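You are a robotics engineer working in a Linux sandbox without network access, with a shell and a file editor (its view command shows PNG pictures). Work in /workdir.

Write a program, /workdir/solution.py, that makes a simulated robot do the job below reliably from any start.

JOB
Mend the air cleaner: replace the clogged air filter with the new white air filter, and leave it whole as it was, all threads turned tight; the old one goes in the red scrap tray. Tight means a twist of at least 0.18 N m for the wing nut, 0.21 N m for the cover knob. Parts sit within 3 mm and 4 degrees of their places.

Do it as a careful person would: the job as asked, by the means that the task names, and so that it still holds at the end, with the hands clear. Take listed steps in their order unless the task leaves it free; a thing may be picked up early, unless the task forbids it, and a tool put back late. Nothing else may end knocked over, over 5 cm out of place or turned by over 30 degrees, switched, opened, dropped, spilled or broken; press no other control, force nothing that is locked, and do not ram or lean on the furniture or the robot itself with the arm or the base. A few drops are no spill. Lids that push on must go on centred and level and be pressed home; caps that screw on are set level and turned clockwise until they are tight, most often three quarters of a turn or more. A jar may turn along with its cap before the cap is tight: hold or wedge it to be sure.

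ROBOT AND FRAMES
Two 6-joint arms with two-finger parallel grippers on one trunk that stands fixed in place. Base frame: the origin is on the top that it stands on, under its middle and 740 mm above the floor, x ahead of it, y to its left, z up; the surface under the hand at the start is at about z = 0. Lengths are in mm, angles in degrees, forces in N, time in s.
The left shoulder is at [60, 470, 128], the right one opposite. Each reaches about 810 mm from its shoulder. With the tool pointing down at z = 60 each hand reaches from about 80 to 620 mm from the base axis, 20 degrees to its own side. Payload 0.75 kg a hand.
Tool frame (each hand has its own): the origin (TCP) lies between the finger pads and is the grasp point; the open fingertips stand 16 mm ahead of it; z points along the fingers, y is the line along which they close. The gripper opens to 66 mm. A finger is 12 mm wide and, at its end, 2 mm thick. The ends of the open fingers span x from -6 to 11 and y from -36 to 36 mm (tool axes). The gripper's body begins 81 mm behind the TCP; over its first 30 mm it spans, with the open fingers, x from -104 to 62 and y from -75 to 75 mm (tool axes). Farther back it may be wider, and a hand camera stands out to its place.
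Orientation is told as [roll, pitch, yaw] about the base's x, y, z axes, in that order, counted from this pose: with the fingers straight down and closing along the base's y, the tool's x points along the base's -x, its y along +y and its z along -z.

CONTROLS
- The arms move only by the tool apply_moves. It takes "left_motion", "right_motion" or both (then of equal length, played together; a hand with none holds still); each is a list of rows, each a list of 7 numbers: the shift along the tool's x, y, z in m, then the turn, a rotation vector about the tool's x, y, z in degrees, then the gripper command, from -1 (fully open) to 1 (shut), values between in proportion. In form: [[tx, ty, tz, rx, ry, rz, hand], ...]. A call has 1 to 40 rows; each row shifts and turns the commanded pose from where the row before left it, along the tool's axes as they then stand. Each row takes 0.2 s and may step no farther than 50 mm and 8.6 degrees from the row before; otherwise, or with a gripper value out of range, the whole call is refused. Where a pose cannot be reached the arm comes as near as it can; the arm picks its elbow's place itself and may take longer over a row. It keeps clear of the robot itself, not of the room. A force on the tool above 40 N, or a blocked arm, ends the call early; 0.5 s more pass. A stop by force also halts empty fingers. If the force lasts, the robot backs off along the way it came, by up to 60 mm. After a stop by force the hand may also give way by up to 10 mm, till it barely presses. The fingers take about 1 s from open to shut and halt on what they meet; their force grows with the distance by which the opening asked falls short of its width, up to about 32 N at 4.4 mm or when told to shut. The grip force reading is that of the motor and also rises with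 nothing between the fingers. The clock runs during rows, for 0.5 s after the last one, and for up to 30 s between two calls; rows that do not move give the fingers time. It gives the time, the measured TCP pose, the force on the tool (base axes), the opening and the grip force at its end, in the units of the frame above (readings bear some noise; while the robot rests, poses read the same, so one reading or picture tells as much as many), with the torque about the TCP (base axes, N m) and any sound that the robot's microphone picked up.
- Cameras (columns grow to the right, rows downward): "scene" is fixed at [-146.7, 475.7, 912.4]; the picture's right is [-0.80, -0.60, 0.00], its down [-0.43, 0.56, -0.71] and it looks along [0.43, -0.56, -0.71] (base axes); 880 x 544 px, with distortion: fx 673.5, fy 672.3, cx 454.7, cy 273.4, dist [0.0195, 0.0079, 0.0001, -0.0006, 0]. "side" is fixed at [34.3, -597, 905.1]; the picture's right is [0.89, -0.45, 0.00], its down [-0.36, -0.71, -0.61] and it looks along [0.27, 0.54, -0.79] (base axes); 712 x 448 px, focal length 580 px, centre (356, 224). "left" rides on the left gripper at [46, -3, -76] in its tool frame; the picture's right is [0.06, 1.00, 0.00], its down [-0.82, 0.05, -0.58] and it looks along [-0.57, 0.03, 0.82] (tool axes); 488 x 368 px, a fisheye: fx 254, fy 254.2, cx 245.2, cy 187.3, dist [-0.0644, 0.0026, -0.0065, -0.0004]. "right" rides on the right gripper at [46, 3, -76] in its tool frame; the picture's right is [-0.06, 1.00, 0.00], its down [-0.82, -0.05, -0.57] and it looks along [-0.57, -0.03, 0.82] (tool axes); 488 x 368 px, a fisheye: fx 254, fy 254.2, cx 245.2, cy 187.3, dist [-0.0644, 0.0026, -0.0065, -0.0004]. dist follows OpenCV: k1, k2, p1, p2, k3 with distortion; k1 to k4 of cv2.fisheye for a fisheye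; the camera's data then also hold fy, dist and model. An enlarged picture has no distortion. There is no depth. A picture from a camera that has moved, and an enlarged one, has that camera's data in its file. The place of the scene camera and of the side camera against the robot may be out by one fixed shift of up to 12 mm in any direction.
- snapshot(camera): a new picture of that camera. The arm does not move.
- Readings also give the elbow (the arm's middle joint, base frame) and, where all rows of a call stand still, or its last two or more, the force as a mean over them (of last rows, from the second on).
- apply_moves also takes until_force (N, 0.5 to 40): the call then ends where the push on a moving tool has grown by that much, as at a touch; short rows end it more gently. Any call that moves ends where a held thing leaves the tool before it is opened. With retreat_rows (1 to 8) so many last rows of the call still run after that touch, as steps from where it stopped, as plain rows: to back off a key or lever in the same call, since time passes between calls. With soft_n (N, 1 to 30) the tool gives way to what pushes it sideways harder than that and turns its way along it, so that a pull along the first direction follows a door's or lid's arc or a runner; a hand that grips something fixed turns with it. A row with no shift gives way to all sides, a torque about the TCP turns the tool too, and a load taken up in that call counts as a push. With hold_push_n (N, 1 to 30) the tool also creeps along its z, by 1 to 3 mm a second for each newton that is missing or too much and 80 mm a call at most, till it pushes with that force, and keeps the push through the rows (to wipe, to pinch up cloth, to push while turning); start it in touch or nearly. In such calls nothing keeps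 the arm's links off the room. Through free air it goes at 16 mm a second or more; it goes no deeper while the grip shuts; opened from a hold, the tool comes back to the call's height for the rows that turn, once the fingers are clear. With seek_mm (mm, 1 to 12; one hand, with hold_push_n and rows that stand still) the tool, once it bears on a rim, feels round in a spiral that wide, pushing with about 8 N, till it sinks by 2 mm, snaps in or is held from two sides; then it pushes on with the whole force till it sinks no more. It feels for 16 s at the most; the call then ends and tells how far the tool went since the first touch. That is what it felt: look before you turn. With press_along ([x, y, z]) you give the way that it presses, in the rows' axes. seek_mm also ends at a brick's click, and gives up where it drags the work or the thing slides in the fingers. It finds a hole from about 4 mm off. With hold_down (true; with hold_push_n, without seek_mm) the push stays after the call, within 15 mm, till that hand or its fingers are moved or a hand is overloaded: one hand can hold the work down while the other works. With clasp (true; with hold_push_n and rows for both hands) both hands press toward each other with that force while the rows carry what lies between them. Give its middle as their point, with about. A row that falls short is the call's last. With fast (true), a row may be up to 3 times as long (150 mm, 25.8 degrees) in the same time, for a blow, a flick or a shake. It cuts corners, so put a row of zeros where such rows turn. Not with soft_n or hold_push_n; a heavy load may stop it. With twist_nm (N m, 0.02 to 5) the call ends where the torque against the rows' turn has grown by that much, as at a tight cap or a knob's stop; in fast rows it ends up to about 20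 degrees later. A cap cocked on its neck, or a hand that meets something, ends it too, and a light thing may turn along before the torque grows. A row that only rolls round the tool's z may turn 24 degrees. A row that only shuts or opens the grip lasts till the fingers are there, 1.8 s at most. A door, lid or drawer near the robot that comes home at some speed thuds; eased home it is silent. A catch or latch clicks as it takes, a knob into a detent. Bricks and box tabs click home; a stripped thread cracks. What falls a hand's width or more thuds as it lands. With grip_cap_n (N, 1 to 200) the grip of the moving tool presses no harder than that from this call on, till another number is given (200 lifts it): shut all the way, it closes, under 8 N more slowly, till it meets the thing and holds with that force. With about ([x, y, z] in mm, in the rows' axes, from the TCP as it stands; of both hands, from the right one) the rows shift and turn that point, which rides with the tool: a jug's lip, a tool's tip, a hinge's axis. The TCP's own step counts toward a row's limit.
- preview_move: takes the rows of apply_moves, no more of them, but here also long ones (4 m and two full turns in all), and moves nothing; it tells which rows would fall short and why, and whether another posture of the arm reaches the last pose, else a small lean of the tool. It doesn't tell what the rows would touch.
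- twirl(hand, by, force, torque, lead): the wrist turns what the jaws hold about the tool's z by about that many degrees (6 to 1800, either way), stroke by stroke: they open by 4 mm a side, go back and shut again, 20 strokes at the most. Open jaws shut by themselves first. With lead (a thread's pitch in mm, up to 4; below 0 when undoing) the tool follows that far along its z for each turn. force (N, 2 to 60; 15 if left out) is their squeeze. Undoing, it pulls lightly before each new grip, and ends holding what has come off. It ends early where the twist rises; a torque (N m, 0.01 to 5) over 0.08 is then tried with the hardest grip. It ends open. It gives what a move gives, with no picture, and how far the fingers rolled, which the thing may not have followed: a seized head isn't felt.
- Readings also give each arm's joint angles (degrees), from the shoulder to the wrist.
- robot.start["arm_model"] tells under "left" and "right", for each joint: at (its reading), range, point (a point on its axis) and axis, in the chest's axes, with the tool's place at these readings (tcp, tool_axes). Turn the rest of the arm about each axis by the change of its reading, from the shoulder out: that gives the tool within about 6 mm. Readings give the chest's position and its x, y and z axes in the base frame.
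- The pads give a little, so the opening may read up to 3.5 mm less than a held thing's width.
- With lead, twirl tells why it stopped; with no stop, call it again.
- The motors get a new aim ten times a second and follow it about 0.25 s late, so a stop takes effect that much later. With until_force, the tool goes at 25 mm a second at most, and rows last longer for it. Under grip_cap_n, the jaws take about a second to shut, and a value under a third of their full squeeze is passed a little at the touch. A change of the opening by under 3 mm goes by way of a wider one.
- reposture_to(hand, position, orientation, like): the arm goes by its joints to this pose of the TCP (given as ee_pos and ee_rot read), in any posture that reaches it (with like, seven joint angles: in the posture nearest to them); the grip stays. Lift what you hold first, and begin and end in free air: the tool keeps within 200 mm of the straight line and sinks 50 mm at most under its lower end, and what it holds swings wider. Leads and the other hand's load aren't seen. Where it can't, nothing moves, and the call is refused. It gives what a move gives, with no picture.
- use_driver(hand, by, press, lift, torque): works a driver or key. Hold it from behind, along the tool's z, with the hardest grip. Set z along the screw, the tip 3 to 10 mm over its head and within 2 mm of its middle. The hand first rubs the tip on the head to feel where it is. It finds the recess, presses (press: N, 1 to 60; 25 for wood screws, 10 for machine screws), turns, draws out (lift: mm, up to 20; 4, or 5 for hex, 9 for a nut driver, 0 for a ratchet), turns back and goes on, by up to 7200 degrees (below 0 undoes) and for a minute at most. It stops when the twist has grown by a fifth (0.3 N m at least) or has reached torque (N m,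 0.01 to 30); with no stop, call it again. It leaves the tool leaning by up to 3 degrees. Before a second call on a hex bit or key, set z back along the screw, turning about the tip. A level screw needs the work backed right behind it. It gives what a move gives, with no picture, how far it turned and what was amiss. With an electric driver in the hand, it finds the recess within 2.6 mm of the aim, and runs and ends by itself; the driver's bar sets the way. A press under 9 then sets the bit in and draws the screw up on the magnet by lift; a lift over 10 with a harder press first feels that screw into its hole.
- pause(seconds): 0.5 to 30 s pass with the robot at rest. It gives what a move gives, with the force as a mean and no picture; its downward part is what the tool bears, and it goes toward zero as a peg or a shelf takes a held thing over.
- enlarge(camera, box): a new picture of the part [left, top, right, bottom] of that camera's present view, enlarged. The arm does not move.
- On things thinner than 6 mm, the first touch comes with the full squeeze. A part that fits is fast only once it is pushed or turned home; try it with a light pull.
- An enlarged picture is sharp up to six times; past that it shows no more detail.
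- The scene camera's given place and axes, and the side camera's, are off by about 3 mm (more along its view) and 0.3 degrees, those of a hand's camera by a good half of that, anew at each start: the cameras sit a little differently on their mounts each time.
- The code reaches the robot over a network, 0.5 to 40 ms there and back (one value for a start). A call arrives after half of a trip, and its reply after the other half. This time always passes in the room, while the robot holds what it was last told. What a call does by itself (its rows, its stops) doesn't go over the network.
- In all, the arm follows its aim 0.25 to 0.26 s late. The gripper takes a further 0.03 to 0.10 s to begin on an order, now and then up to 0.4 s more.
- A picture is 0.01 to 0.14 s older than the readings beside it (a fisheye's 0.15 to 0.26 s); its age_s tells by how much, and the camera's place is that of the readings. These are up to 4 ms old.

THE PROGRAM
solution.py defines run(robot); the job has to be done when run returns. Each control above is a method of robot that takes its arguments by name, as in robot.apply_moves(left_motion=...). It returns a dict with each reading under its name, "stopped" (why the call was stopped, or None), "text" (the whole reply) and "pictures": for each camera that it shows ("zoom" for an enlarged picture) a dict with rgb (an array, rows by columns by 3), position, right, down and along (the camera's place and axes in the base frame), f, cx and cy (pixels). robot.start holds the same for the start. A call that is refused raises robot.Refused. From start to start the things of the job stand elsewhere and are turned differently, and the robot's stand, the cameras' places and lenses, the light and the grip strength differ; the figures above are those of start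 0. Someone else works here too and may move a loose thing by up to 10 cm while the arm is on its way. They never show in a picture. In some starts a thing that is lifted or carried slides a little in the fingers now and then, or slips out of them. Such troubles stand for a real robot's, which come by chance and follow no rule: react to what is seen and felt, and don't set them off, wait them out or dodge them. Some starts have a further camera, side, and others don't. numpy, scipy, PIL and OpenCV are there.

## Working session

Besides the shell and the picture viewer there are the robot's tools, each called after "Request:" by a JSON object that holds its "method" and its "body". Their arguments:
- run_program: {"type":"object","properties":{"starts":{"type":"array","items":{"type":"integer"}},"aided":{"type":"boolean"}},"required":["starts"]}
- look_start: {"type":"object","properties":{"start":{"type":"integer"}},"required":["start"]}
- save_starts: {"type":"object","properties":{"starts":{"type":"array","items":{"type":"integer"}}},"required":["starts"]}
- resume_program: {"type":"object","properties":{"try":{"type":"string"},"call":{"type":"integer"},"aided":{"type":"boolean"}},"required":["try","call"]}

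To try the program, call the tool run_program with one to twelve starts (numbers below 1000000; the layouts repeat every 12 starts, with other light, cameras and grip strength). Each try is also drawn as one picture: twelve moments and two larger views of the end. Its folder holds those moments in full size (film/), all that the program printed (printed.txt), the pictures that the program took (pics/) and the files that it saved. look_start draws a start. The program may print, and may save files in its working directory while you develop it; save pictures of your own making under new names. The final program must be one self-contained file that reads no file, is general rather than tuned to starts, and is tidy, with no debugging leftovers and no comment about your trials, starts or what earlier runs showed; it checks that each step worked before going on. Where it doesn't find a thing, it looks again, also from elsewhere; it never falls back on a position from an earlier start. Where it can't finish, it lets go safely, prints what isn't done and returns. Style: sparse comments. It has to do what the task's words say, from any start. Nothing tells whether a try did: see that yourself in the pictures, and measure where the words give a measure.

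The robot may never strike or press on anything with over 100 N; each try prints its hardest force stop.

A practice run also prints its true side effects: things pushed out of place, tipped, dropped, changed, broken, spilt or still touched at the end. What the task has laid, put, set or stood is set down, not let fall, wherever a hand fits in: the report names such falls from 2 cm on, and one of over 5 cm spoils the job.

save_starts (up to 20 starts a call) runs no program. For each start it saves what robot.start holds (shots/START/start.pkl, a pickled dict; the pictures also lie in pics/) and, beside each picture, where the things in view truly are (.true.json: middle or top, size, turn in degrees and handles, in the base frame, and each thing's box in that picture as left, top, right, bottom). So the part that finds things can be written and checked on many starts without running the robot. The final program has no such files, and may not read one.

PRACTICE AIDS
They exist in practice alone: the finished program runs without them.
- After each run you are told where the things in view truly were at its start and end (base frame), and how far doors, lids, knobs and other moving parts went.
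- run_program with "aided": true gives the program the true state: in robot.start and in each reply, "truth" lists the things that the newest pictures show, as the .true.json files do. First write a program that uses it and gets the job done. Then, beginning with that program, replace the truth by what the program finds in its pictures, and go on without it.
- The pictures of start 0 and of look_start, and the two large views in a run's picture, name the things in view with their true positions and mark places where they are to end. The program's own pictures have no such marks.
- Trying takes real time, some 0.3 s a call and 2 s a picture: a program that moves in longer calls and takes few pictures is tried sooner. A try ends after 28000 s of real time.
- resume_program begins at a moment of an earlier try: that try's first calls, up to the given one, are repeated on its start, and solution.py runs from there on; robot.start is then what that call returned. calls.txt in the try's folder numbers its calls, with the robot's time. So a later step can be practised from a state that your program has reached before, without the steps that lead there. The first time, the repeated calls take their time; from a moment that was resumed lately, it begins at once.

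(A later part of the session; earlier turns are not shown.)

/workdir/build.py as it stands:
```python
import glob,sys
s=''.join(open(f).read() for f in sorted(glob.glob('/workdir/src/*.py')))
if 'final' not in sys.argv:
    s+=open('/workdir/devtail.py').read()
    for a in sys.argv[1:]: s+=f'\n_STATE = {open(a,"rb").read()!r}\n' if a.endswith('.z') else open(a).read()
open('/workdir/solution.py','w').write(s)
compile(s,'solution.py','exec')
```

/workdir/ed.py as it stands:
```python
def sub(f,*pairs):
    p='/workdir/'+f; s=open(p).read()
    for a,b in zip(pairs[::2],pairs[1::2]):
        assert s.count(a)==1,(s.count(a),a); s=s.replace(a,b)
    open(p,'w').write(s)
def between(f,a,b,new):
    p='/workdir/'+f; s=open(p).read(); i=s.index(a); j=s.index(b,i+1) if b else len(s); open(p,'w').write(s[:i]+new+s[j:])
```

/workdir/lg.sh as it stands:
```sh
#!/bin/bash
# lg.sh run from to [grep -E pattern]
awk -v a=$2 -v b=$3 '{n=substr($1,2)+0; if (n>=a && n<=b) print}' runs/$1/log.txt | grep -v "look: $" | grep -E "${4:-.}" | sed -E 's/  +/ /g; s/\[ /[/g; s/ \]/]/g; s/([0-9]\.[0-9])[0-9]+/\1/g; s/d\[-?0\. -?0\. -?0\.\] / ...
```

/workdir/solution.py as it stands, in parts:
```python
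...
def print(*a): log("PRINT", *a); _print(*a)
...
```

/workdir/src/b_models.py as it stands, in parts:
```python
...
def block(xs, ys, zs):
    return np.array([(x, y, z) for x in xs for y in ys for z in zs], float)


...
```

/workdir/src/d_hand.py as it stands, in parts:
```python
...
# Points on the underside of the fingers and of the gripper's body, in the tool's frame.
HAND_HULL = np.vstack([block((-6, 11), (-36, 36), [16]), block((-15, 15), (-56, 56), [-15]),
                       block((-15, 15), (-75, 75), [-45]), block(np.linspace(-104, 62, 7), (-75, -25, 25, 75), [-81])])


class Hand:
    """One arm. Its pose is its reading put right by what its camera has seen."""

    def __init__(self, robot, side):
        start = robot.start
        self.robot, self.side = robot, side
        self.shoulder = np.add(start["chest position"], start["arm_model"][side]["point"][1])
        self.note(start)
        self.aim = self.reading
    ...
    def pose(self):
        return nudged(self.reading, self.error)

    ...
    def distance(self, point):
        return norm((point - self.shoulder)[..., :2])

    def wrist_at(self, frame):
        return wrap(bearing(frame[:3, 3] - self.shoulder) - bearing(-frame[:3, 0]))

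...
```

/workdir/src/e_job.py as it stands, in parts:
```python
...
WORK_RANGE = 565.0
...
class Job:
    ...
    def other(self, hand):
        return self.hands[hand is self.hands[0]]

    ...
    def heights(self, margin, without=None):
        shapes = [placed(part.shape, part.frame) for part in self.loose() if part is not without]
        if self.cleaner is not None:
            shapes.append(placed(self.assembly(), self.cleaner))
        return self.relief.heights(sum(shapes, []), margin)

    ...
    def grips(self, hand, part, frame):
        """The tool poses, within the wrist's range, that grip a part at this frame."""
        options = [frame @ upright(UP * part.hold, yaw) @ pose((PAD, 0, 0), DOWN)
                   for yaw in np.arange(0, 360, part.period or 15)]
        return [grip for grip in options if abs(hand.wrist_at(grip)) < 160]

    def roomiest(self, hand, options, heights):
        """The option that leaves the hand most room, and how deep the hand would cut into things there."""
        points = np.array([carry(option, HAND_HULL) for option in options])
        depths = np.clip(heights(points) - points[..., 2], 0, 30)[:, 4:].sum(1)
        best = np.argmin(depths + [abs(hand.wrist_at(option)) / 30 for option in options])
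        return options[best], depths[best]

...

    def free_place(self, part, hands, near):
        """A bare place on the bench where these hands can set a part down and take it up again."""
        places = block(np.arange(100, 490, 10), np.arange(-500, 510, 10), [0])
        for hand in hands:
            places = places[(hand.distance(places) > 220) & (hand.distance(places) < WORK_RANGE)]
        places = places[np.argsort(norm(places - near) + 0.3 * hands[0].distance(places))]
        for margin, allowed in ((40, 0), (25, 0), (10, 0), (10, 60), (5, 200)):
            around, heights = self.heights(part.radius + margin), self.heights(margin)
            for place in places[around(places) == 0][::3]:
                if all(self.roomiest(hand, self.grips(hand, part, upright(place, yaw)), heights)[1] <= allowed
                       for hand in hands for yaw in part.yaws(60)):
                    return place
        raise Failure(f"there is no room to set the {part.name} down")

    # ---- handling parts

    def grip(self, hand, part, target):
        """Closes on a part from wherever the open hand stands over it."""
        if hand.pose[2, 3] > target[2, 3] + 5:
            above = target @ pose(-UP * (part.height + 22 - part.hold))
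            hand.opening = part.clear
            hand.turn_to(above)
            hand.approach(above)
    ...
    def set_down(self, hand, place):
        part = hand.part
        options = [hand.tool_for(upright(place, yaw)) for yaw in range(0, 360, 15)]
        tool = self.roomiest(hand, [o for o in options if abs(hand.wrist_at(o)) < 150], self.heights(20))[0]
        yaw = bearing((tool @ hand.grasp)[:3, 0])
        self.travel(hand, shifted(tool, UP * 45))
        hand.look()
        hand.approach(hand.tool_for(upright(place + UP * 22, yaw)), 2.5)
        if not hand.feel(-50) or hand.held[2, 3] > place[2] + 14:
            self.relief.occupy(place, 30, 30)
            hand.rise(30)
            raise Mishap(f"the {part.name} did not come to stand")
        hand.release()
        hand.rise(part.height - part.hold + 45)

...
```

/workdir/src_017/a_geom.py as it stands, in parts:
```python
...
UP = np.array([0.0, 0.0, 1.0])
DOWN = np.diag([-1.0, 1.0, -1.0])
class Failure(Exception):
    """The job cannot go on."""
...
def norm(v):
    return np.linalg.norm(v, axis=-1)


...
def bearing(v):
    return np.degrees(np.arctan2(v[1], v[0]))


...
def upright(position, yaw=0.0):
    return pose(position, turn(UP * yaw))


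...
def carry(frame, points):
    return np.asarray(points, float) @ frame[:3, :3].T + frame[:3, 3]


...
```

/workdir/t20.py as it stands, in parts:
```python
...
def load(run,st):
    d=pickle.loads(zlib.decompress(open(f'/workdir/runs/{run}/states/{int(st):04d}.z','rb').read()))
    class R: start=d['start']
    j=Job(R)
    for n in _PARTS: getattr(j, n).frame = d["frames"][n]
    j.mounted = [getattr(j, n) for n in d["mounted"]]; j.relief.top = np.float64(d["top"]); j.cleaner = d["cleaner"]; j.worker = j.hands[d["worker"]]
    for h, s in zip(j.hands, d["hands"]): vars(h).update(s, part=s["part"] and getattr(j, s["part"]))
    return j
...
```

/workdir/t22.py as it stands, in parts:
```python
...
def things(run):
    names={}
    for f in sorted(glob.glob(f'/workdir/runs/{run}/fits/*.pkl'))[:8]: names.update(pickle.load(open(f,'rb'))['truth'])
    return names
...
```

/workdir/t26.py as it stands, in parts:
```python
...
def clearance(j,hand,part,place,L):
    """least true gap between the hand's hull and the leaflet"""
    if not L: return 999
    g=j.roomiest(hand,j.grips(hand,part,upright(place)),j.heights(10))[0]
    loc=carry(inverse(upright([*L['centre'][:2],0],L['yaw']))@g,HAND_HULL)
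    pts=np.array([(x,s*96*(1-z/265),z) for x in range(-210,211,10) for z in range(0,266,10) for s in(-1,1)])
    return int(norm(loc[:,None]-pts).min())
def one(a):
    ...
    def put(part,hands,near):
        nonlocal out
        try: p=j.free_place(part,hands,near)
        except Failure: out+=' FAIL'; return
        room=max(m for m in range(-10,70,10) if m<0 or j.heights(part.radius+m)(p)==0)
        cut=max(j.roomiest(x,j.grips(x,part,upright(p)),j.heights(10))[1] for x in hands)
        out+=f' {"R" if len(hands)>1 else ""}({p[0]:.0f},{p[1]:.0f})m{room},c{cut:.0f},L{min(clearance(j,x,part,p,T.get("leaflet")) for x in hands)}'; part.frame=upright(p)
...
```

View /workdir/pics/m.png

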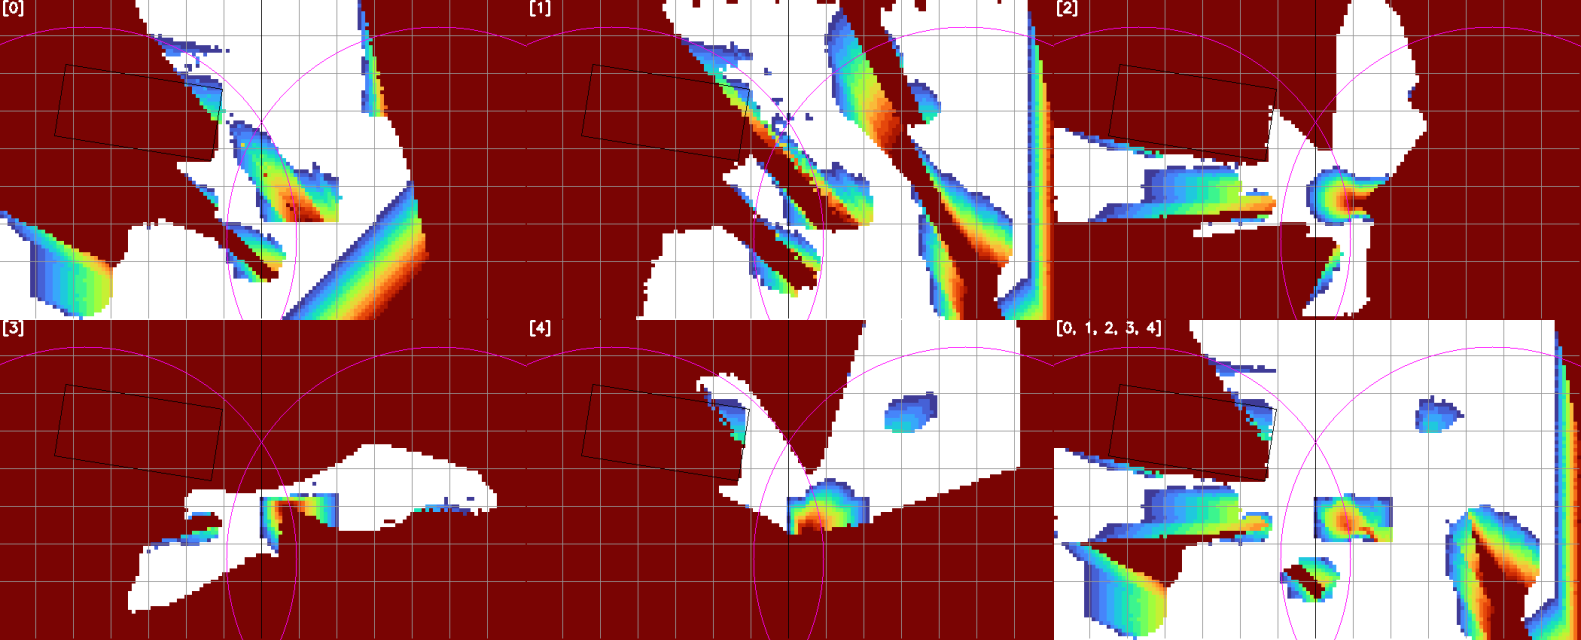

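```bash
cd /workdir && python3 - <<'E'
from ed import *
between('src/e_job.py','    def roomiest(','    def free_place(','''    def roomiest(self, hand, options, without=None):
        """The tool pose that leaves the hand most room."""
        cost = sum(crowding(options, self.heights(margin, without)) for margin in (0, 15, 35))
        return options[np.argmin(cost + [abs(hand.wrist_at(option)) / 10 for option in options])]

    def grip_on_bench(self, hand, part):
        return self.roomiest(hand, self.grips(hand, part, upright(part.frame[:3, 3], bearing(part.frame[:3, 0]))), part)

''')
sub('src/e_job.py','''self.roomiest(hand, self.grips(hand, part, upright(place, yaw)), heights)[1] <= allowed''','''crowding(self.grips(hand, part, upright(place, yaw)), heights).min() <= allowed''',
'''        tool = self.roomiest(hand, [o for o in options if abs(hand.wrist_at(o)) < 150], self.heights(20))[0]''',
'''        tool = self.roomiest(hand, [option for option in options if abs(hand.wrist_at(option)) < 150])''')
sub('src/d_hand.py','''HAND_HULL = np.vstack([block((-6, 11), (-36, 36), [16]), block((-15, 15), (-56, 56), [-15]),
                       block((-15, 15), (-75, 75), [-45]), block(np.linspace(-104, 62, 7), (-75, -25, 25, 75), [-81])])
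''','''HAND_HULL = np.vstack([block((-15, 15), (-56, 56), [-15]), block((-15, 15), (-75, 75), [-45]),
                       block(np.linspace(-104, 62, 7), (-75, -25, 25, 75), [-81])])


def crowding(tools, heights):
    """How deep the hand would cut into things at each of these poses."""
    points = np.array([carry(tool, HAND_HULL) for tool in tools])
    return np.clip(heights(points) - points[..., 2], 0, 30).sum(1)
''')
sub('t26.py','j.roomiest(hand,j.grips(hand,part,upright(place)),j.heights(10))[0]','j.roomiest(hand,j.grips(hand,part,upright(place)))','j.roomiest(x,j.grips(x,part,upright(p)),j.heights(10))[1]','crowding([j.roomiest(x,j.grips(x,part,upright(p)))],j.heights(10))[0]')
E
python3 t26.py
```

```text
016_start0 side 1:  (100,-230)m60,c0,L999 (400,-310)m40,c0,L999 (370,-480)m60,c0,L999 (280,-490)m40,c0,L999 R(220,-60)m40,c0,L999
016_start0 side 0:  (100,-230)m60,c0,L999 (400,-310)m40,c0,L999 (330,-500)m60,c0,L999 (150,-150)m40,c0,L999 R(220,-60)m40,c0,L999
017_start1 side 1:  (280,-210)m40,c0,L248 (310,-110)m40,c0,L124 (250,-290)m40,c0,L331 (340,20)m50,c0,L31 R(200,70)m20,c85,L40 R(260,10)m10,c30,L5
017_start1 side 0:  (290,-190)m40,c0,L229 (310,-70)m40,c0,L84 (260,-270)m40,c0,L310 (270,-360)m40,c0,L365 R(320,30)m20,c0,L27 R(320,30)m20,c0,L27
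017_start2 side 1:  (180,-210)m40,c0,L220 (130,20)m40,c0,L137 (260,-200)m40,c0,L193 (300,-120)m40,c0,L113 R(220,60)m20,c0,L69
017_start2 side 0:  (180,-210)m40,c2,L220 (130,20)m40,c0,L137 (260,-190)m40,c0,L183 (300,-110)m40,c0,L104 R(220,60)m20,c0,L69
017_start3 side 1:  (390,150)m40,c0,L65 (440,60)m40,c0,L109 (370,210)m20,c0,L70 (280,440)m40,c0,L98
017_start3 side 0:  (410,150)m40,c0,L58 (280,450)m40,c0,L119 (450,70)m50,c0,L77 (300,-30)m20,c0,L234
017_start4 side 1:  (110,-250)m60,c0,L999 (150,-160)m40,c0,L999 (350,-500)m60,c0,L999 (390,-420)m40,c0,L999 R(180,-20)m20,c0,L999
017_start4 side 0:  (110,-250)m60,c0,L999 (150,-160)m40,c0,L999 (380,-490)m60,c0,L999 (280,-500)m40,c0,L999 R(180,-20)m20,c0,L999
017_start5 side 1:  (230,-300)m60,c0,L282 (160,-60)m40,c0,L135 (270,-200)m50,c0,L182 (270,-110)m40,c0,L92 R(170,60)m40,c0,L102
017_start5 side 0:  (230,-300)m60,c0,L282 (160,-60)m40,c0,L135 (270,-200)m50,c0,L182 (270,-110)m40,c0,L92 R(170,60)m40,c0,L102
017_start6 side 1:  (120,110)m60,c0,L248 (220,180)m40,c0,L167 (100,180)m30,c0,L268 (320,180)m20,c0,L59
017_start6 side 0:  (120,120)m60,c0,L246 (220,180)m40,c0,L167 (130,70)m10,c48,L295 (100,210)m40,c0,L253
017_start7 side 1:  (420,50)m60,c0,L85 (130,110)m40,c0,L305 (360,190)m60,c0,L73 (440,140)m40,c0,L64
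017_start7 side 0:  (420,50)m60,c0,L85 (130,110)m40,c0,L305 (360,190)m60,c0,L73 (440,140)m40,c0,L64
017_start8 side 1:  (210,-270)m50,c0,L119 (250,-180)m40,c0,L60 (370,-300)m50,c0,L180 (380,-210)m40,c0,L79 R(130,50)m0,c281,L5
017_start8 side 0:  (210,-260)m50,c0,L141 (270,-180)m40,c0,L56 (400,-320)m50,c0,L199 (250,-340)m40,c0,L221 R(130,50)m0,c281,L5
017_start9 side 1:  (260,-220)m60,c0,L254 (240,-320)m40,c0,L326 (260,-90)m60,c0,L124 (330,-160)m40,c0,L141 R(210,30)m50,c0,L75
017_start9 side 0:  (260,-220)m60,c0,L254 (240,-320)m40,c0,L326 (270,-90)m60,c0,L124 (340,-170)m40,c0,L151 R(210,20)m40,c0,L83
017_start10 side 1:  (100,110)m60,c0,L249 (170,180)m40,c0,L216 (420,60)m60,c0,L70 (370,110)m20,c0,L40
017_start10 side 0:  (120,150)m60,c0,L280 (390,100)m40,c0,L45 (150,210)m20,c0,L253 (160,100)m10,c0,L227
017_start11 side 1:  (100,-160)m60,c0,L999 (140,-250)m40,c0,L999 (420,-170)m60,c0,L999 (270,-290)m40,c0,L999 R(190,60)m40,c0,L999 R(190,60)m40,c0,L999
017_start11 side 0:  (400,-190)m50,c0,L999 (130,-170)m40,c0,L999 (340,-300)m60,c0,L999 (190,60)m40,c0,L999 R(110,40)m20,c0,L999 R(110,80)m20,c0,L999
```

```bash
cd /workdir && python3 - <<'E'
from ed import *
between('src/d_hand.py','HAND_HULL = ','class Hand:','''HAND_HULL = np.vstack([block((-6, 11), (-36, 36), [16]), block((-15, 15), (-56, 56), [-15]),
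                       block((-15, 15), (-75, 75), [-45]), block(np.linspace(-104, 62, 7), (-75, -25, 25, 75), [-81])])


''')
between('src/e_job.py','    def roomiest(','    # ---- handling parts','''    def crowding(self, hulls, without=None):
        """How deep the points of each hull lie in or near things."""
        return sum(weight * np.clip(self.heights(margin, without)(hulls) - hulls[..., 2], 0, 30).sum(-1)
                   for margin, weight in ((0, 4), (15, 1.5), (35, 0.5)))

    def roomiest(self, hand, tools, without=None):
        crowding = self.crowding(np.array([carry(tool, HAND_HULL) for tool in tools]), without)
        return tools[np.argmin(crowding + [abs(hand.wrist_at(tool)) / 10 for tool in tools])]

    def grip_on_bench(self, hand, part):
        return self.roomiest(hand, self.grips(hand, part, upright(part.frame[:3, 3], bearing(part.frame[:3, 0]))), part)

    def free_place(self, part, hands, near):
        """A bare place on the bench where these hands can set a part down and take it up again."""
        places = block(np.arange(100, 490, 10), np.arange(-500, 510, 10), [0])
        for hand in hands:
            places = places[(hand.distance(places) > 220) & (hand.distance(places) < WORK_RANGE)]
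        places = places[self.heights(part.radius + 5)(places) == 0]
        if not len(places):
            raise Failure(f"there is no room to set the {part.name} down")
        hulls = [carry(upright(UP * part.hold, yaw) @ pose(rotation=DOWN), HAND_HULL) for yaw in range(0, 360, 15)]
        cost = norm(places - near) + 0.3 * hands[0].distance(places)
        cost += self.crowding(places[:, None, None] + hulls).min(1)
        cost += sum(120 * (self.heights(part.radius + margin)(places) > 0) for margin in (15, 25, 40))
        # The strip that both hands reach is kept free for passing parts over.
        cost += 100 * (self.other(hands[0]).distance(places) < WORK_RANGE + 70)
        return places[np.argmin(cost)]

''')
sub('t26.py','crowding([j.roomiest(x,j.grips(x,part,upright(p)))],j.heights(10))[0]','j.crowding(carry(j.roomiest(x,j.grips(x,part,upright(p))),HAND_HULL))')
E
time python3 t26.py
```

```text
016_start0 side 1:  (100,-250)m60,c91,L999 (400,-310)m40,c0,L999 (280,-480)m40,c170,L999 (140,-170)m40,c8,L999 R(220,-60)m40,c0,L999
016_start0 side 0:  (100,-250)m60,c91,L999 (400,-310)m40,c0,L999 (280,-480)m40,c170,L999 (140,-170)m40,c8,L999 R(220,-60)m40,c0,L999
017_start1 side 1:  (290,-160)m40,c61,L197 (220,-290)m40,c0,L299 (350,-110)m40,c8,L145 (330,-250)m40,c0,L285 R(290,10)m40,c15,L31 R(300,-20)m40,c0,L43
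017_start1 side 0:  (290,-160)m40,c61,L197 (220,-290)m40,c0,L299 (350,-110)m40,c8,L145 (330,-250)m40,c0,L285 R(290,10)m40,c15,L31 R(300,-20)m40,c0,L43
017_start2 side 1:  (160,-190)m50,c5,L212 (260,-180)m40,c0,L170 (180,-250)m20,c214,L265 (120,10)m40,c21,L110 R(210,70)m40,c45,L86
017_start2 side 0:  (160,-190)m50,c8,L212 (260,-180)m40,c0,L170 (140,10)m40,c168,L144 (340,-270)m40,c0,L254 R(100,90)m40,c30,L122
017_start3 side 1:  (380,150)m40,c0,L70 (440,70)m40,c0,L100 (280,430)m40,c175,L72 (320,-30)m20,c0,L222
017_start3 side 0:  (420,80)m40,c0,L66 (280,450)m40,c0,L119 (400,160)m40,c236,L52 (320,-30)m20,c0,L222
017_start4 side 1:  (120,-240)m60,c0,L999 (280,-500)m40,c0,L999 (180,-160)m40,c98,L999 (280,-140)m40,c8,L999 R(160,-30)m40,c25,L999
017_start4 side 0:  (120,-240)m60,c0,L999 (270,-130)m40,c0,L999 (280,-490)m40,c111,L999 (160,-160)m40,c26,L999 R(160,-30)m40,c25,L999
017_start5 side 1:  (210,-290)m40,c0,L280 (270,-170)m40,c0,L156 (290,-300)m40,c100,L280 (180,-70)m50,c0,L112 R(170,40)m40,c15,L109
017_start5 side 0:  (210,-290)m40,c0,L280 (270,-170)m40,c0,L156 (300,-290)m40,c145,L269 (180,-70)m50,c0,L112 R(170,40)m40,c15,L109
017_start6 side 1:  (190,160)m40,c98,L177 (290,180)m40,c14,L110 (110,170)m40,c0,L259 (160,250)m40,c0,L245
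017_start6 side 0:  (190,160)m40,c98,L177 (290,180)m40,c14,L110 (110,170)m40,c0,L259 (150,250)m40,c12,L236
017_start7 side 1:  (380,130)m40,c24,L50 (110,170)m40,c0,L350 (330,190)m40,c36,L101 (430,50)m40,c0,L108
017_start7 side 0:  (380,130)m40,c24,L50 (110,170)m40,c0,L350 (330,190)m40,c38,L101 (430,50)m40,c0,L108
017_start8 side 1:  (190,-280)m40,c28,L162 (230,-190)m40,c0,L68 (250,-330)m40,c35,L211 (320,-270)m40,c6,L153 R(180,-80)m0,c818,L28
017_start8 side 0:  (190,-280)m40,c36,L162 (250,-200)m40,c0,L78 (250,-330)m40,c66,L211 (340,-280)m40,c0,L158 R(180,-80)m0,c842,L28
017_start9 side 1:  (240,-250)m40,c30,L283 (260,-150)m40,c0,L161 (240,-340)m50,c46,L373 (330,-260)m40,c0,L276 R(200,20)m40,c8,L86
017_start9 side 0:  (230,-270)m40,c76,L304 (260,-170)m40,c0,L179 (250,-350)m40,c19,L383 (320,-280)m40,c0,L294 R(210,30)m50,c1,L75
017_start10 side 1:  (160,160)m50,c80,L212 (390,100)m40,c0,L24 (140,240)m40,c86,L261 (120,80)m40,c124,L238
017_start10 side 0:  (160,160)m50,c80,L212 (390,100)m40,c4,L66 (140,240)m40,c86,L261 (110,110)m20,c10,L239
017_start11 side 1:  (140,-180)m50,c20,L999 (290,-290)m40,c0,L999 (400,-150)m40,c34,L999 (430,-60)m40,c1,L999 R(220,70)m40,c12,L999 R(220,70)m40,c12,L999
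017_start11 side 0:  (390,-180)m40,c36,L999 (130,-170)m40,c0,L999 (320,-270)m40,c94,L999 (410,-90)m40,c10,L999 R(220,70)m40,c12,L999 R(220,70)m40,c12,L999
real	0m11.788s
user	0m21.084s
sys	0m0.853s
```

View /workdir/pics/m.png

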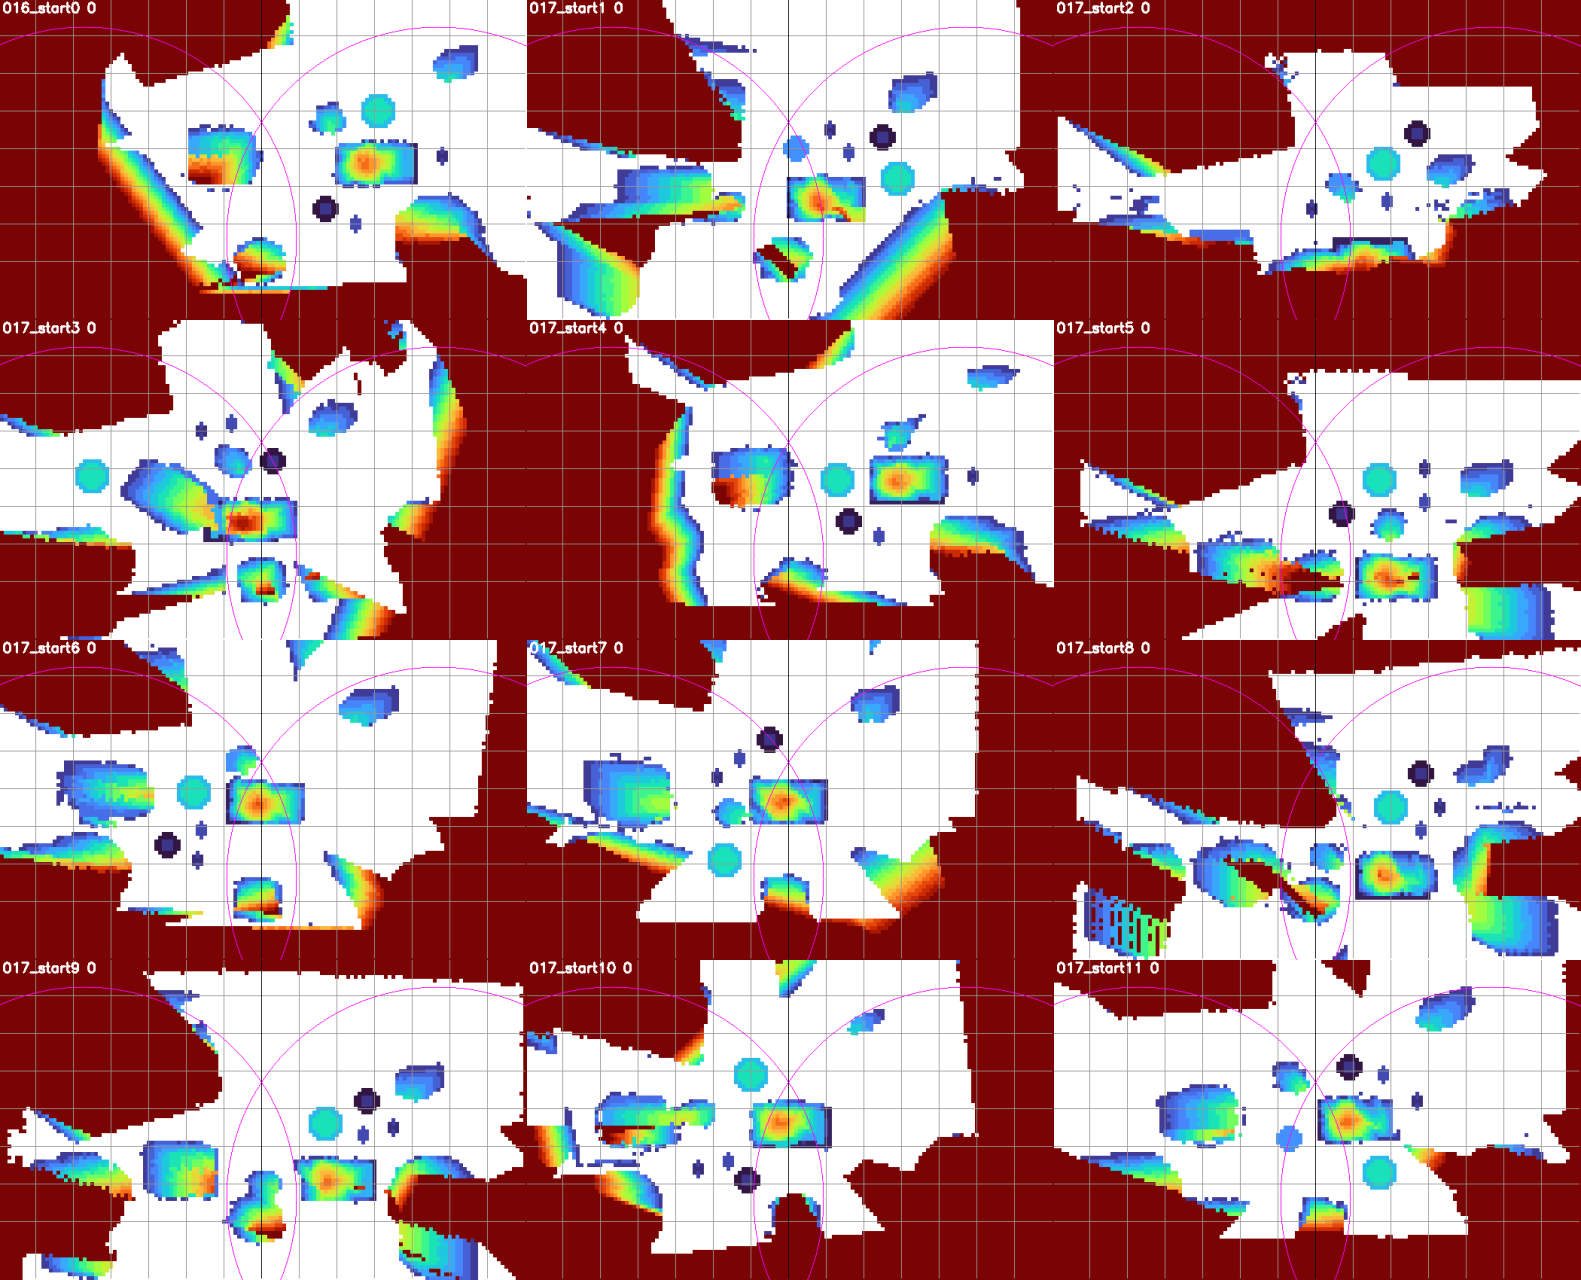

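```bash
cd /workdir && cat > t29.py <<'E'
import pickle,glob,sys,numpy as np
for run in sorted(glob.glob('/workdir/runs/'+sys.argv[1])):
    last={}; out=[]
    for f in sorted(glob.glob(run+'/fits/*.pkl')):
        for n,t in pickle.load(open(f,'rb'))['truth'].items():
            p=np.array(t.get('centre') or t.get('top'))
            if n in last:
                d=np.linalg.norm((p-last[n])[:2])
                if d>6 and (p[2]<60 and last[n][2]<60 and abs(p[2]-last[n][2])<2 or n=='leaflet'): out.append(f'{f[-8:-4]} {n} {last[n][:2]}->{p[:2]}')
            last[n]=p
    print(run[14:],*out,sep=' | ')
E
python3 t29.py '01[4-7]*'; python3 build.py; python3 -m pyflakes solution.py 2>/dev/null | head
```

```text
014_start0
015_start0
015_start1
015_start7
015_start8
016_start0
017_start1 | 0465 leaflet [396. 327.]->[404. 338.]
017_start10
017_start11 | 0437 white air filter [367.  60.]->[351.  57.]
017_start2
017_start24
017_start3
017_start4
017_start5
017_start6
017_start7
017_start8
017_start9
```

```bash
cd /workdir && ls runs/017_start7/states; sed -n 128,134p runs/017_start7/calls.txt | cut -c1-150; python3 build.py runs/017_start7/states/0130.z && ls -la solution.py
```

```text
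0026.z
0113.z
0130.z
0146.z
0155.z
0163.z
0173.z
128 179.9 s apply_moves
129 180.9 s apply_moves
130 183.3 s apply_moves
131 184.9 s pause
132 187.2 s apply_moves
133 188.3 s apply_moves
134 189.5 s apply_moves
-rw-r--r-- 1 agent agent 74637 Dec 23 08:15 solution.py
```

Request:
{"method": "resume_program", "body": {"try": "017_start7", "call": 130, "aided": true}}

```text
start 7: the program ran to its end; ended at 1260 s after 764 calls; force stops 0; side effects: none; picture: runs/018_start7/film.png
truly, at the start (base frame, mm): white air filter middle [224.0, 143.0, 25.0], turned -121.0 degrees; air cleaner cover middle [260.0, 20.0, 116.0], turned -90.0 degrees; cover knob middle [260.0, 20.0, 170.0], turned -90.0 degrees; red scrap tray top [280.0, 400.0, 4.0], turned -90.0 degrees; red scrap tray middle [280.0, 400.0, 18.0], turned -90.0 degrees; leaflet middle [652.0, 398.0, 133.0], turned -104.0 degrees; beige paver middle [520.0, -230.0, 12.0], turned -82.0 degrees
truly, at the end (base frame, mm): white air filter middle [260.0, 20.0, 97.0], turned -159.0 degrees; air cleaner cover middle [260.0, 20.0, 116.0], turned -71.0 degrees; cover knob middle [260.0, 20.0, 170.0], turned 120.0 degrees; clogged air filter middle [276.0, 399.0, 29.0], turned -56.0 degrees; red scrap tray top [280.0, 400.0, 4.0], turned -90.0 degrees; red scrap tray middle [280.0, 400.0, 18.0], turned -90.0 degrees; leaflet middle [652.0, 398.0, 133.0], turned -104.0 degrees; beige paver middle [520.0, -230.0, 12.0], turned -82.0 degrees
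new filter: 1.2 mm off its seat
filter plate: 1.0 mm off its seat
wing nut: 0.7 mm off its seat, tight at 0.35 N m
cover: 0.7 mm off its seat
cover knob: 0.7 mm off its seat, tight at 0.45 N m
calls 894 t 1259.9 cpu 10
```

```bash
cd /workdir; W=190 ./lg.sh 018_start7 130 175 | head -80; W=190 ./lg.sh 018_start7 0 2000 "filter.*q[0-9]|look: in hand.*4[0-9]\.[0-9]\] "
```

```text
[132 187] l 1 p[260.7,20.8,250.4] q6 110.7 F[-3.1,6.1,-4.8] T3 w65.6 
[133 188] l 3 d[-0.6 0.1 -24.9] p[259.7,24.5,286.1] q6 110.5 F[-3.8,8.5,-5.0] T-3 w65.6 
[133 188] > locate left cover
[134 189] l 2 d[2.4 3.8 63.7] p[258.3,23.2,214.2] q6 110.8 F[5.7,-12.5,4.1] T2 w65.6 
[136 190] observe: err [6.4 -0.0 3.9 -1.3 0.5 0.1] q78
[136 190] inspect: cover [3.4 -7.8 88.7] tilt [-4.9 9.7] yaw -0.2 q89 TRUE [260.0,19.0] foot 78.0 yaw -89.0 tilt 11
[136 190] > remove cover
[136 190] > take_off cover
[137 191] l 1 d[-0.0 -0.3 -6.6] p[257.5,24.6,219.9] q6 110.8 F[-1.2,3.8,-4.3] T0 w65.6 
[139 192] observe: err [6.5 0.3 3.9 -1.2 0.5 0.1] q85
[139 192] inspect: cover [3.4 -7.8 88.6] tilt [-5.0 9.8] yaw -0.3 q90 TRUE [260.0,19.0] foot 78.0 yaw -89.0 tilt 11
[140 194] l 6 d[-5.6 14.9 19.2] r1 p[255.5,35.3,202.3] q6 110.0 F[3.6,-8.5,3.4] T0 w65.6 
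[141 196] l 5 d[1.4 -0.9 10.1] p[254.5,33.0,202.3] q6 110.7 F[1.1,-1.2,3.0] T-2 w65.6 
[142 197] l 5 d[-0.8 -0.1 9.9] p[255.7,32.0,193.1] q6 110.5 F[1.0,-1.4,2.6] T-1 w65.6 
[142 197] approach: miss [0.3 0.3 -0.5 0.0 0.0 -0.0] lag [-0.0 -1.8 -13.4 1.7 0.6 -0.1]
[143 199] l 6 d[0.6 -0.7 20.5] {'until_force': 8} p[257.6,27.1,173.1] q6 110.6 F[0.4,-1.1,2.9] T2 w65.6 
[143 199] feel: False z 177.1
[144 201] l 1 p[257.6,27.0,172.1] q6 110.7 F[-1.8,4.4,2.7] T-5 w49.5 
[145 201] l 1 d[0.0 -0.5 -3.9] p[256.9,28.8,172.1] q6 110.7 F[-3.1,7.7,-2.8] T-1 w49.5 
[146 203] l 4 d[0.2 -1.4 -9.8] {'until_force': 8} p[256.6,29.6,178.3] q6 110.7 F[-3.0,7.3,-4.4] T2 w49.5 
[147 204] l 2 d[0.0 -0.5 -3.7] {'until_force': 8} p[256.5,29.3,182.4] q6 110.7 F[-2.8,7.1,-4.5] T-3 w49.5 
[147 204] feel: False z 186.4 foot 98.7
[148 206] l 10 d[2.0 -13.5 -90.7] p[255.8,30.3,276.7] q6 110.4 F[-4.4,10.1,-7.4] T2 w49.5 
[148 206] free_place: [100. 170. 0.]
[148 206] > set_down left 
[149 207] l 1 d[0.2 0.4 -13.7] p[254.3,32.9,291.5] q6 110.3 F[-4.9,10.7,-6.5] T-3 w49.5 
[150 208] l 4 r86 p[254.9,32.5,291.0] q6 24.1 F[-2.6,5.8,-4.6] T-2 w49.5 
[151 210] l 9 d[209.0 -37.2 -11.8] r18 p[93.9,166.4,286.4] q6 24.0 F[0.5,-5.7,2.1] T0 w49.5 
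[152 212] l 5 d[-5.0 -2.8 109.8] p[94.0,168.2,181.5] q6 24.2 F[-0.1,-1.2,2.0] T1 w49.5 
[153 215] l 13 d[-2.5 -1.4 56.] {'until_force': 8} p[95.0,166.2,122.9] q6 24.2 F[0.7,0.1,2.4] T-2 w49.5 
[153 215] feel: False z 126.9 foot 38.0
[155 216] look: in hand [0.5 0.1 88.6] tilt [-0.1 -0.0] yaw -135.0 q89 TRUE [92.0,166.0] foot 37.0 yaw 168.0 tilt 0
[156 218] l 5 d[-0.9 0.1 23.2] p[96.6,164.9,101.0] q6 24.0 F[0.4,-1.0,3.5] T-3 w49.5 
[157 220] l 6 d[5.5 -0.4 -5.4] p[93.4,169.4,104.9] q6 24.4 F[0.5,-1.9,3.8] T-2 w49.5 
[157 220] approach: miss [0.0 -0.2 1.8 0.0 0.2 0.1] lag [-3.1 2.0 -5.9 1.7 1.1 -0.0]
[158 221] l 12 d[-2.5 -1.0 49.9] {'until_force': 5.0} p[93.1,168.6,85.9] q6 24.3 F[0.0,-0.1,0.6] T-3 w49.5 STOP7 the force on the tool changed by as much as was asked
[159 222] l 8 d[-1.5 -0.6 30.9] {'until_force': 5.0} p[93.1,169.0,85.9] q6 24.5 F[-0.6,-0.4,0.6] T0 w49.5 STOP3 the force on the tool changed by as much as was asked
[159 222] feel: True z 89.9 foot 1.2
[160 223] l 1 p[91.9,170.4,85.9] q6 24.2 F[0.2,0.1,-0.1] T0 w66.0 
[161 225] l 5 d[2.1 0.9 -42.9] p[91.4,174.2,122.7] q6 24.2 F[0.1,0.8,-4.5] T0 w66.0 
[161 225] > remove wing nut
[161 225] > take_off wing nut
[162 226] l 4 d[12.4 3.4 -121.9] p[87.4,178.6,246.6] q6 24.6 F[0.2,1.0,-3.6] T-1 w66.0 
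[163 228] l 4 r-87 p[86.4,179.0,248.5] q6 110.7 F[-0.1,-4.1,1.0] T-2 w66.0 
[164 230] l 7 d[-53.9 -221.3 -12.6] r-18 p[257.2,25.8,257.6] q6 110.3 F[-4.4,11.0,-5.6] T-3 w66.0 
[165 230] l 2 d[1.8 -2.8 63.4] p[259.3,22.9,184.9] q6 110.8 F[5.8,-12.5,3.4] T-1 w66.0 
[167 232] observe: err [6.7 -0.1 3.3 -1.3 0.6 0.2] q87
[167 232] inspect: wing nut [-0.2 -0.1 135.1] tilt [-0.2 -0.5] yaw 90.2 q95 (best of 2) TRUE [260.0,20.0] foot 135.0 yaw -90.0 tilt 0
[167 232] > undo left wing nut 6.3
[168 234] l 6 r135 p[258.8,22.3,184.2] q6 -23.8 F[2.5,-5.9,0.5] T5 w46.1 
[169 235] l 5 d[-2.6 0.0 21.7] p[259.8,21.1,166.2] q6 -24.0 F[4.7,-8.8,3.3] T-3 w46.1 
[170 237] l 6 d[-2.2 0.7 -5.6] p[260.4,18.0,167.5] q6 -23.9 F[5.1,-13.0,2.9] T0 w46.1 
[171 239] l 5 d[0.6 0.2 -4.1] p[259.5,18.1,172.1] q6 -23.8 F[5.9,-12.8,2.8] T-1 w46.1 
[172 240] l 5 d[0.2 1.1 0.4] p[262.0,19.4,172.2] q6 -24.2 F[5.8,-12.3,2.5] T-1 w46.1 
[172 240] approach: miss [-1.3 -1.0 -0.5 0.0 -0.1 0.0] lag [-2.2 -1.0 2.7 0.2 -0.0 0.1]
[173 242] l 5 d[-0.5 -0.1 19.4] {'until_force': 8} p[261.9,18.4,155.5] q6 -24.0 F[4.8,-10.7,2.4] T-3 w46.1 
[174 242] l 2 d[-0.0 -0.0 2.7] {'until_force': 8} p[261.5,17.9,152.2] q6 -23.9 F[4.2,-8.7,2.6] T0 w46.1 
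[174 242] feel: False z 155.6
[175 244] l 1 p[261.3,18.1,150.2] q6 -23.9 F[4.7,-11.8,0.7] T-2 w14.3 
[357 502] inspect: filter plate [-0.1 0.0 122.5] tilt [0.0 0.1] yaw -3.0 q88 TRUE [260.0,20.0] foot 122.0 yaw -84.0 tilt 0
[392 548] inspect: clogged filter [1.2 1.3 72.4] tilt [-1.8 -1.5] yaw 0.6 q91 TRUE [260.0,20.0] foot 72.0 yaw -84.0 tilt 0
[426 593] spot: clogged filter [281.8 399.6 6.9] tilt [0.8 -0.1] yaw 33.6 q97 TRUE [276.0,399.0] foot 4.0 yaw -56.0 tilt 0
[439 606] spot: new filter [231.0 142.8 1.4] tilt [0.2 -0.0] yaw 6.1 q98 TRUE [224.0,143.0] foot 0.0 yaw -121.0 tilt 0
[475 656] inspect: new filter [-0.2 0.2 73.1] tilt [-0.1 -0.0] yaw -28.8 q99 TRUE [260.0,20.0] foot 72.0 yaw -159.0 tilt 0
[487 669] spot: filter plate [120.6 -90.4 1.3] tilt [-4.0 1.3] yaw -88.3 q75 (best of 5) TRUE [111.0,-92.0] foot 0.0 yaw -170.0 tilt 0
[521 713] inspect: filter plate [-0.4 0.6 122.6] tilt [0.0 0.1] yaw 1.4 q84 TRUE [260.0,21.0] foot 122.0 yaw -67.0 tilt 0
```

```bash
cd /workdir && python3 build.py && ls -la solution.py
```

```text
-rw-r--r-- 1 agent agent 59467 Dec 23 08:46 solution.py
```

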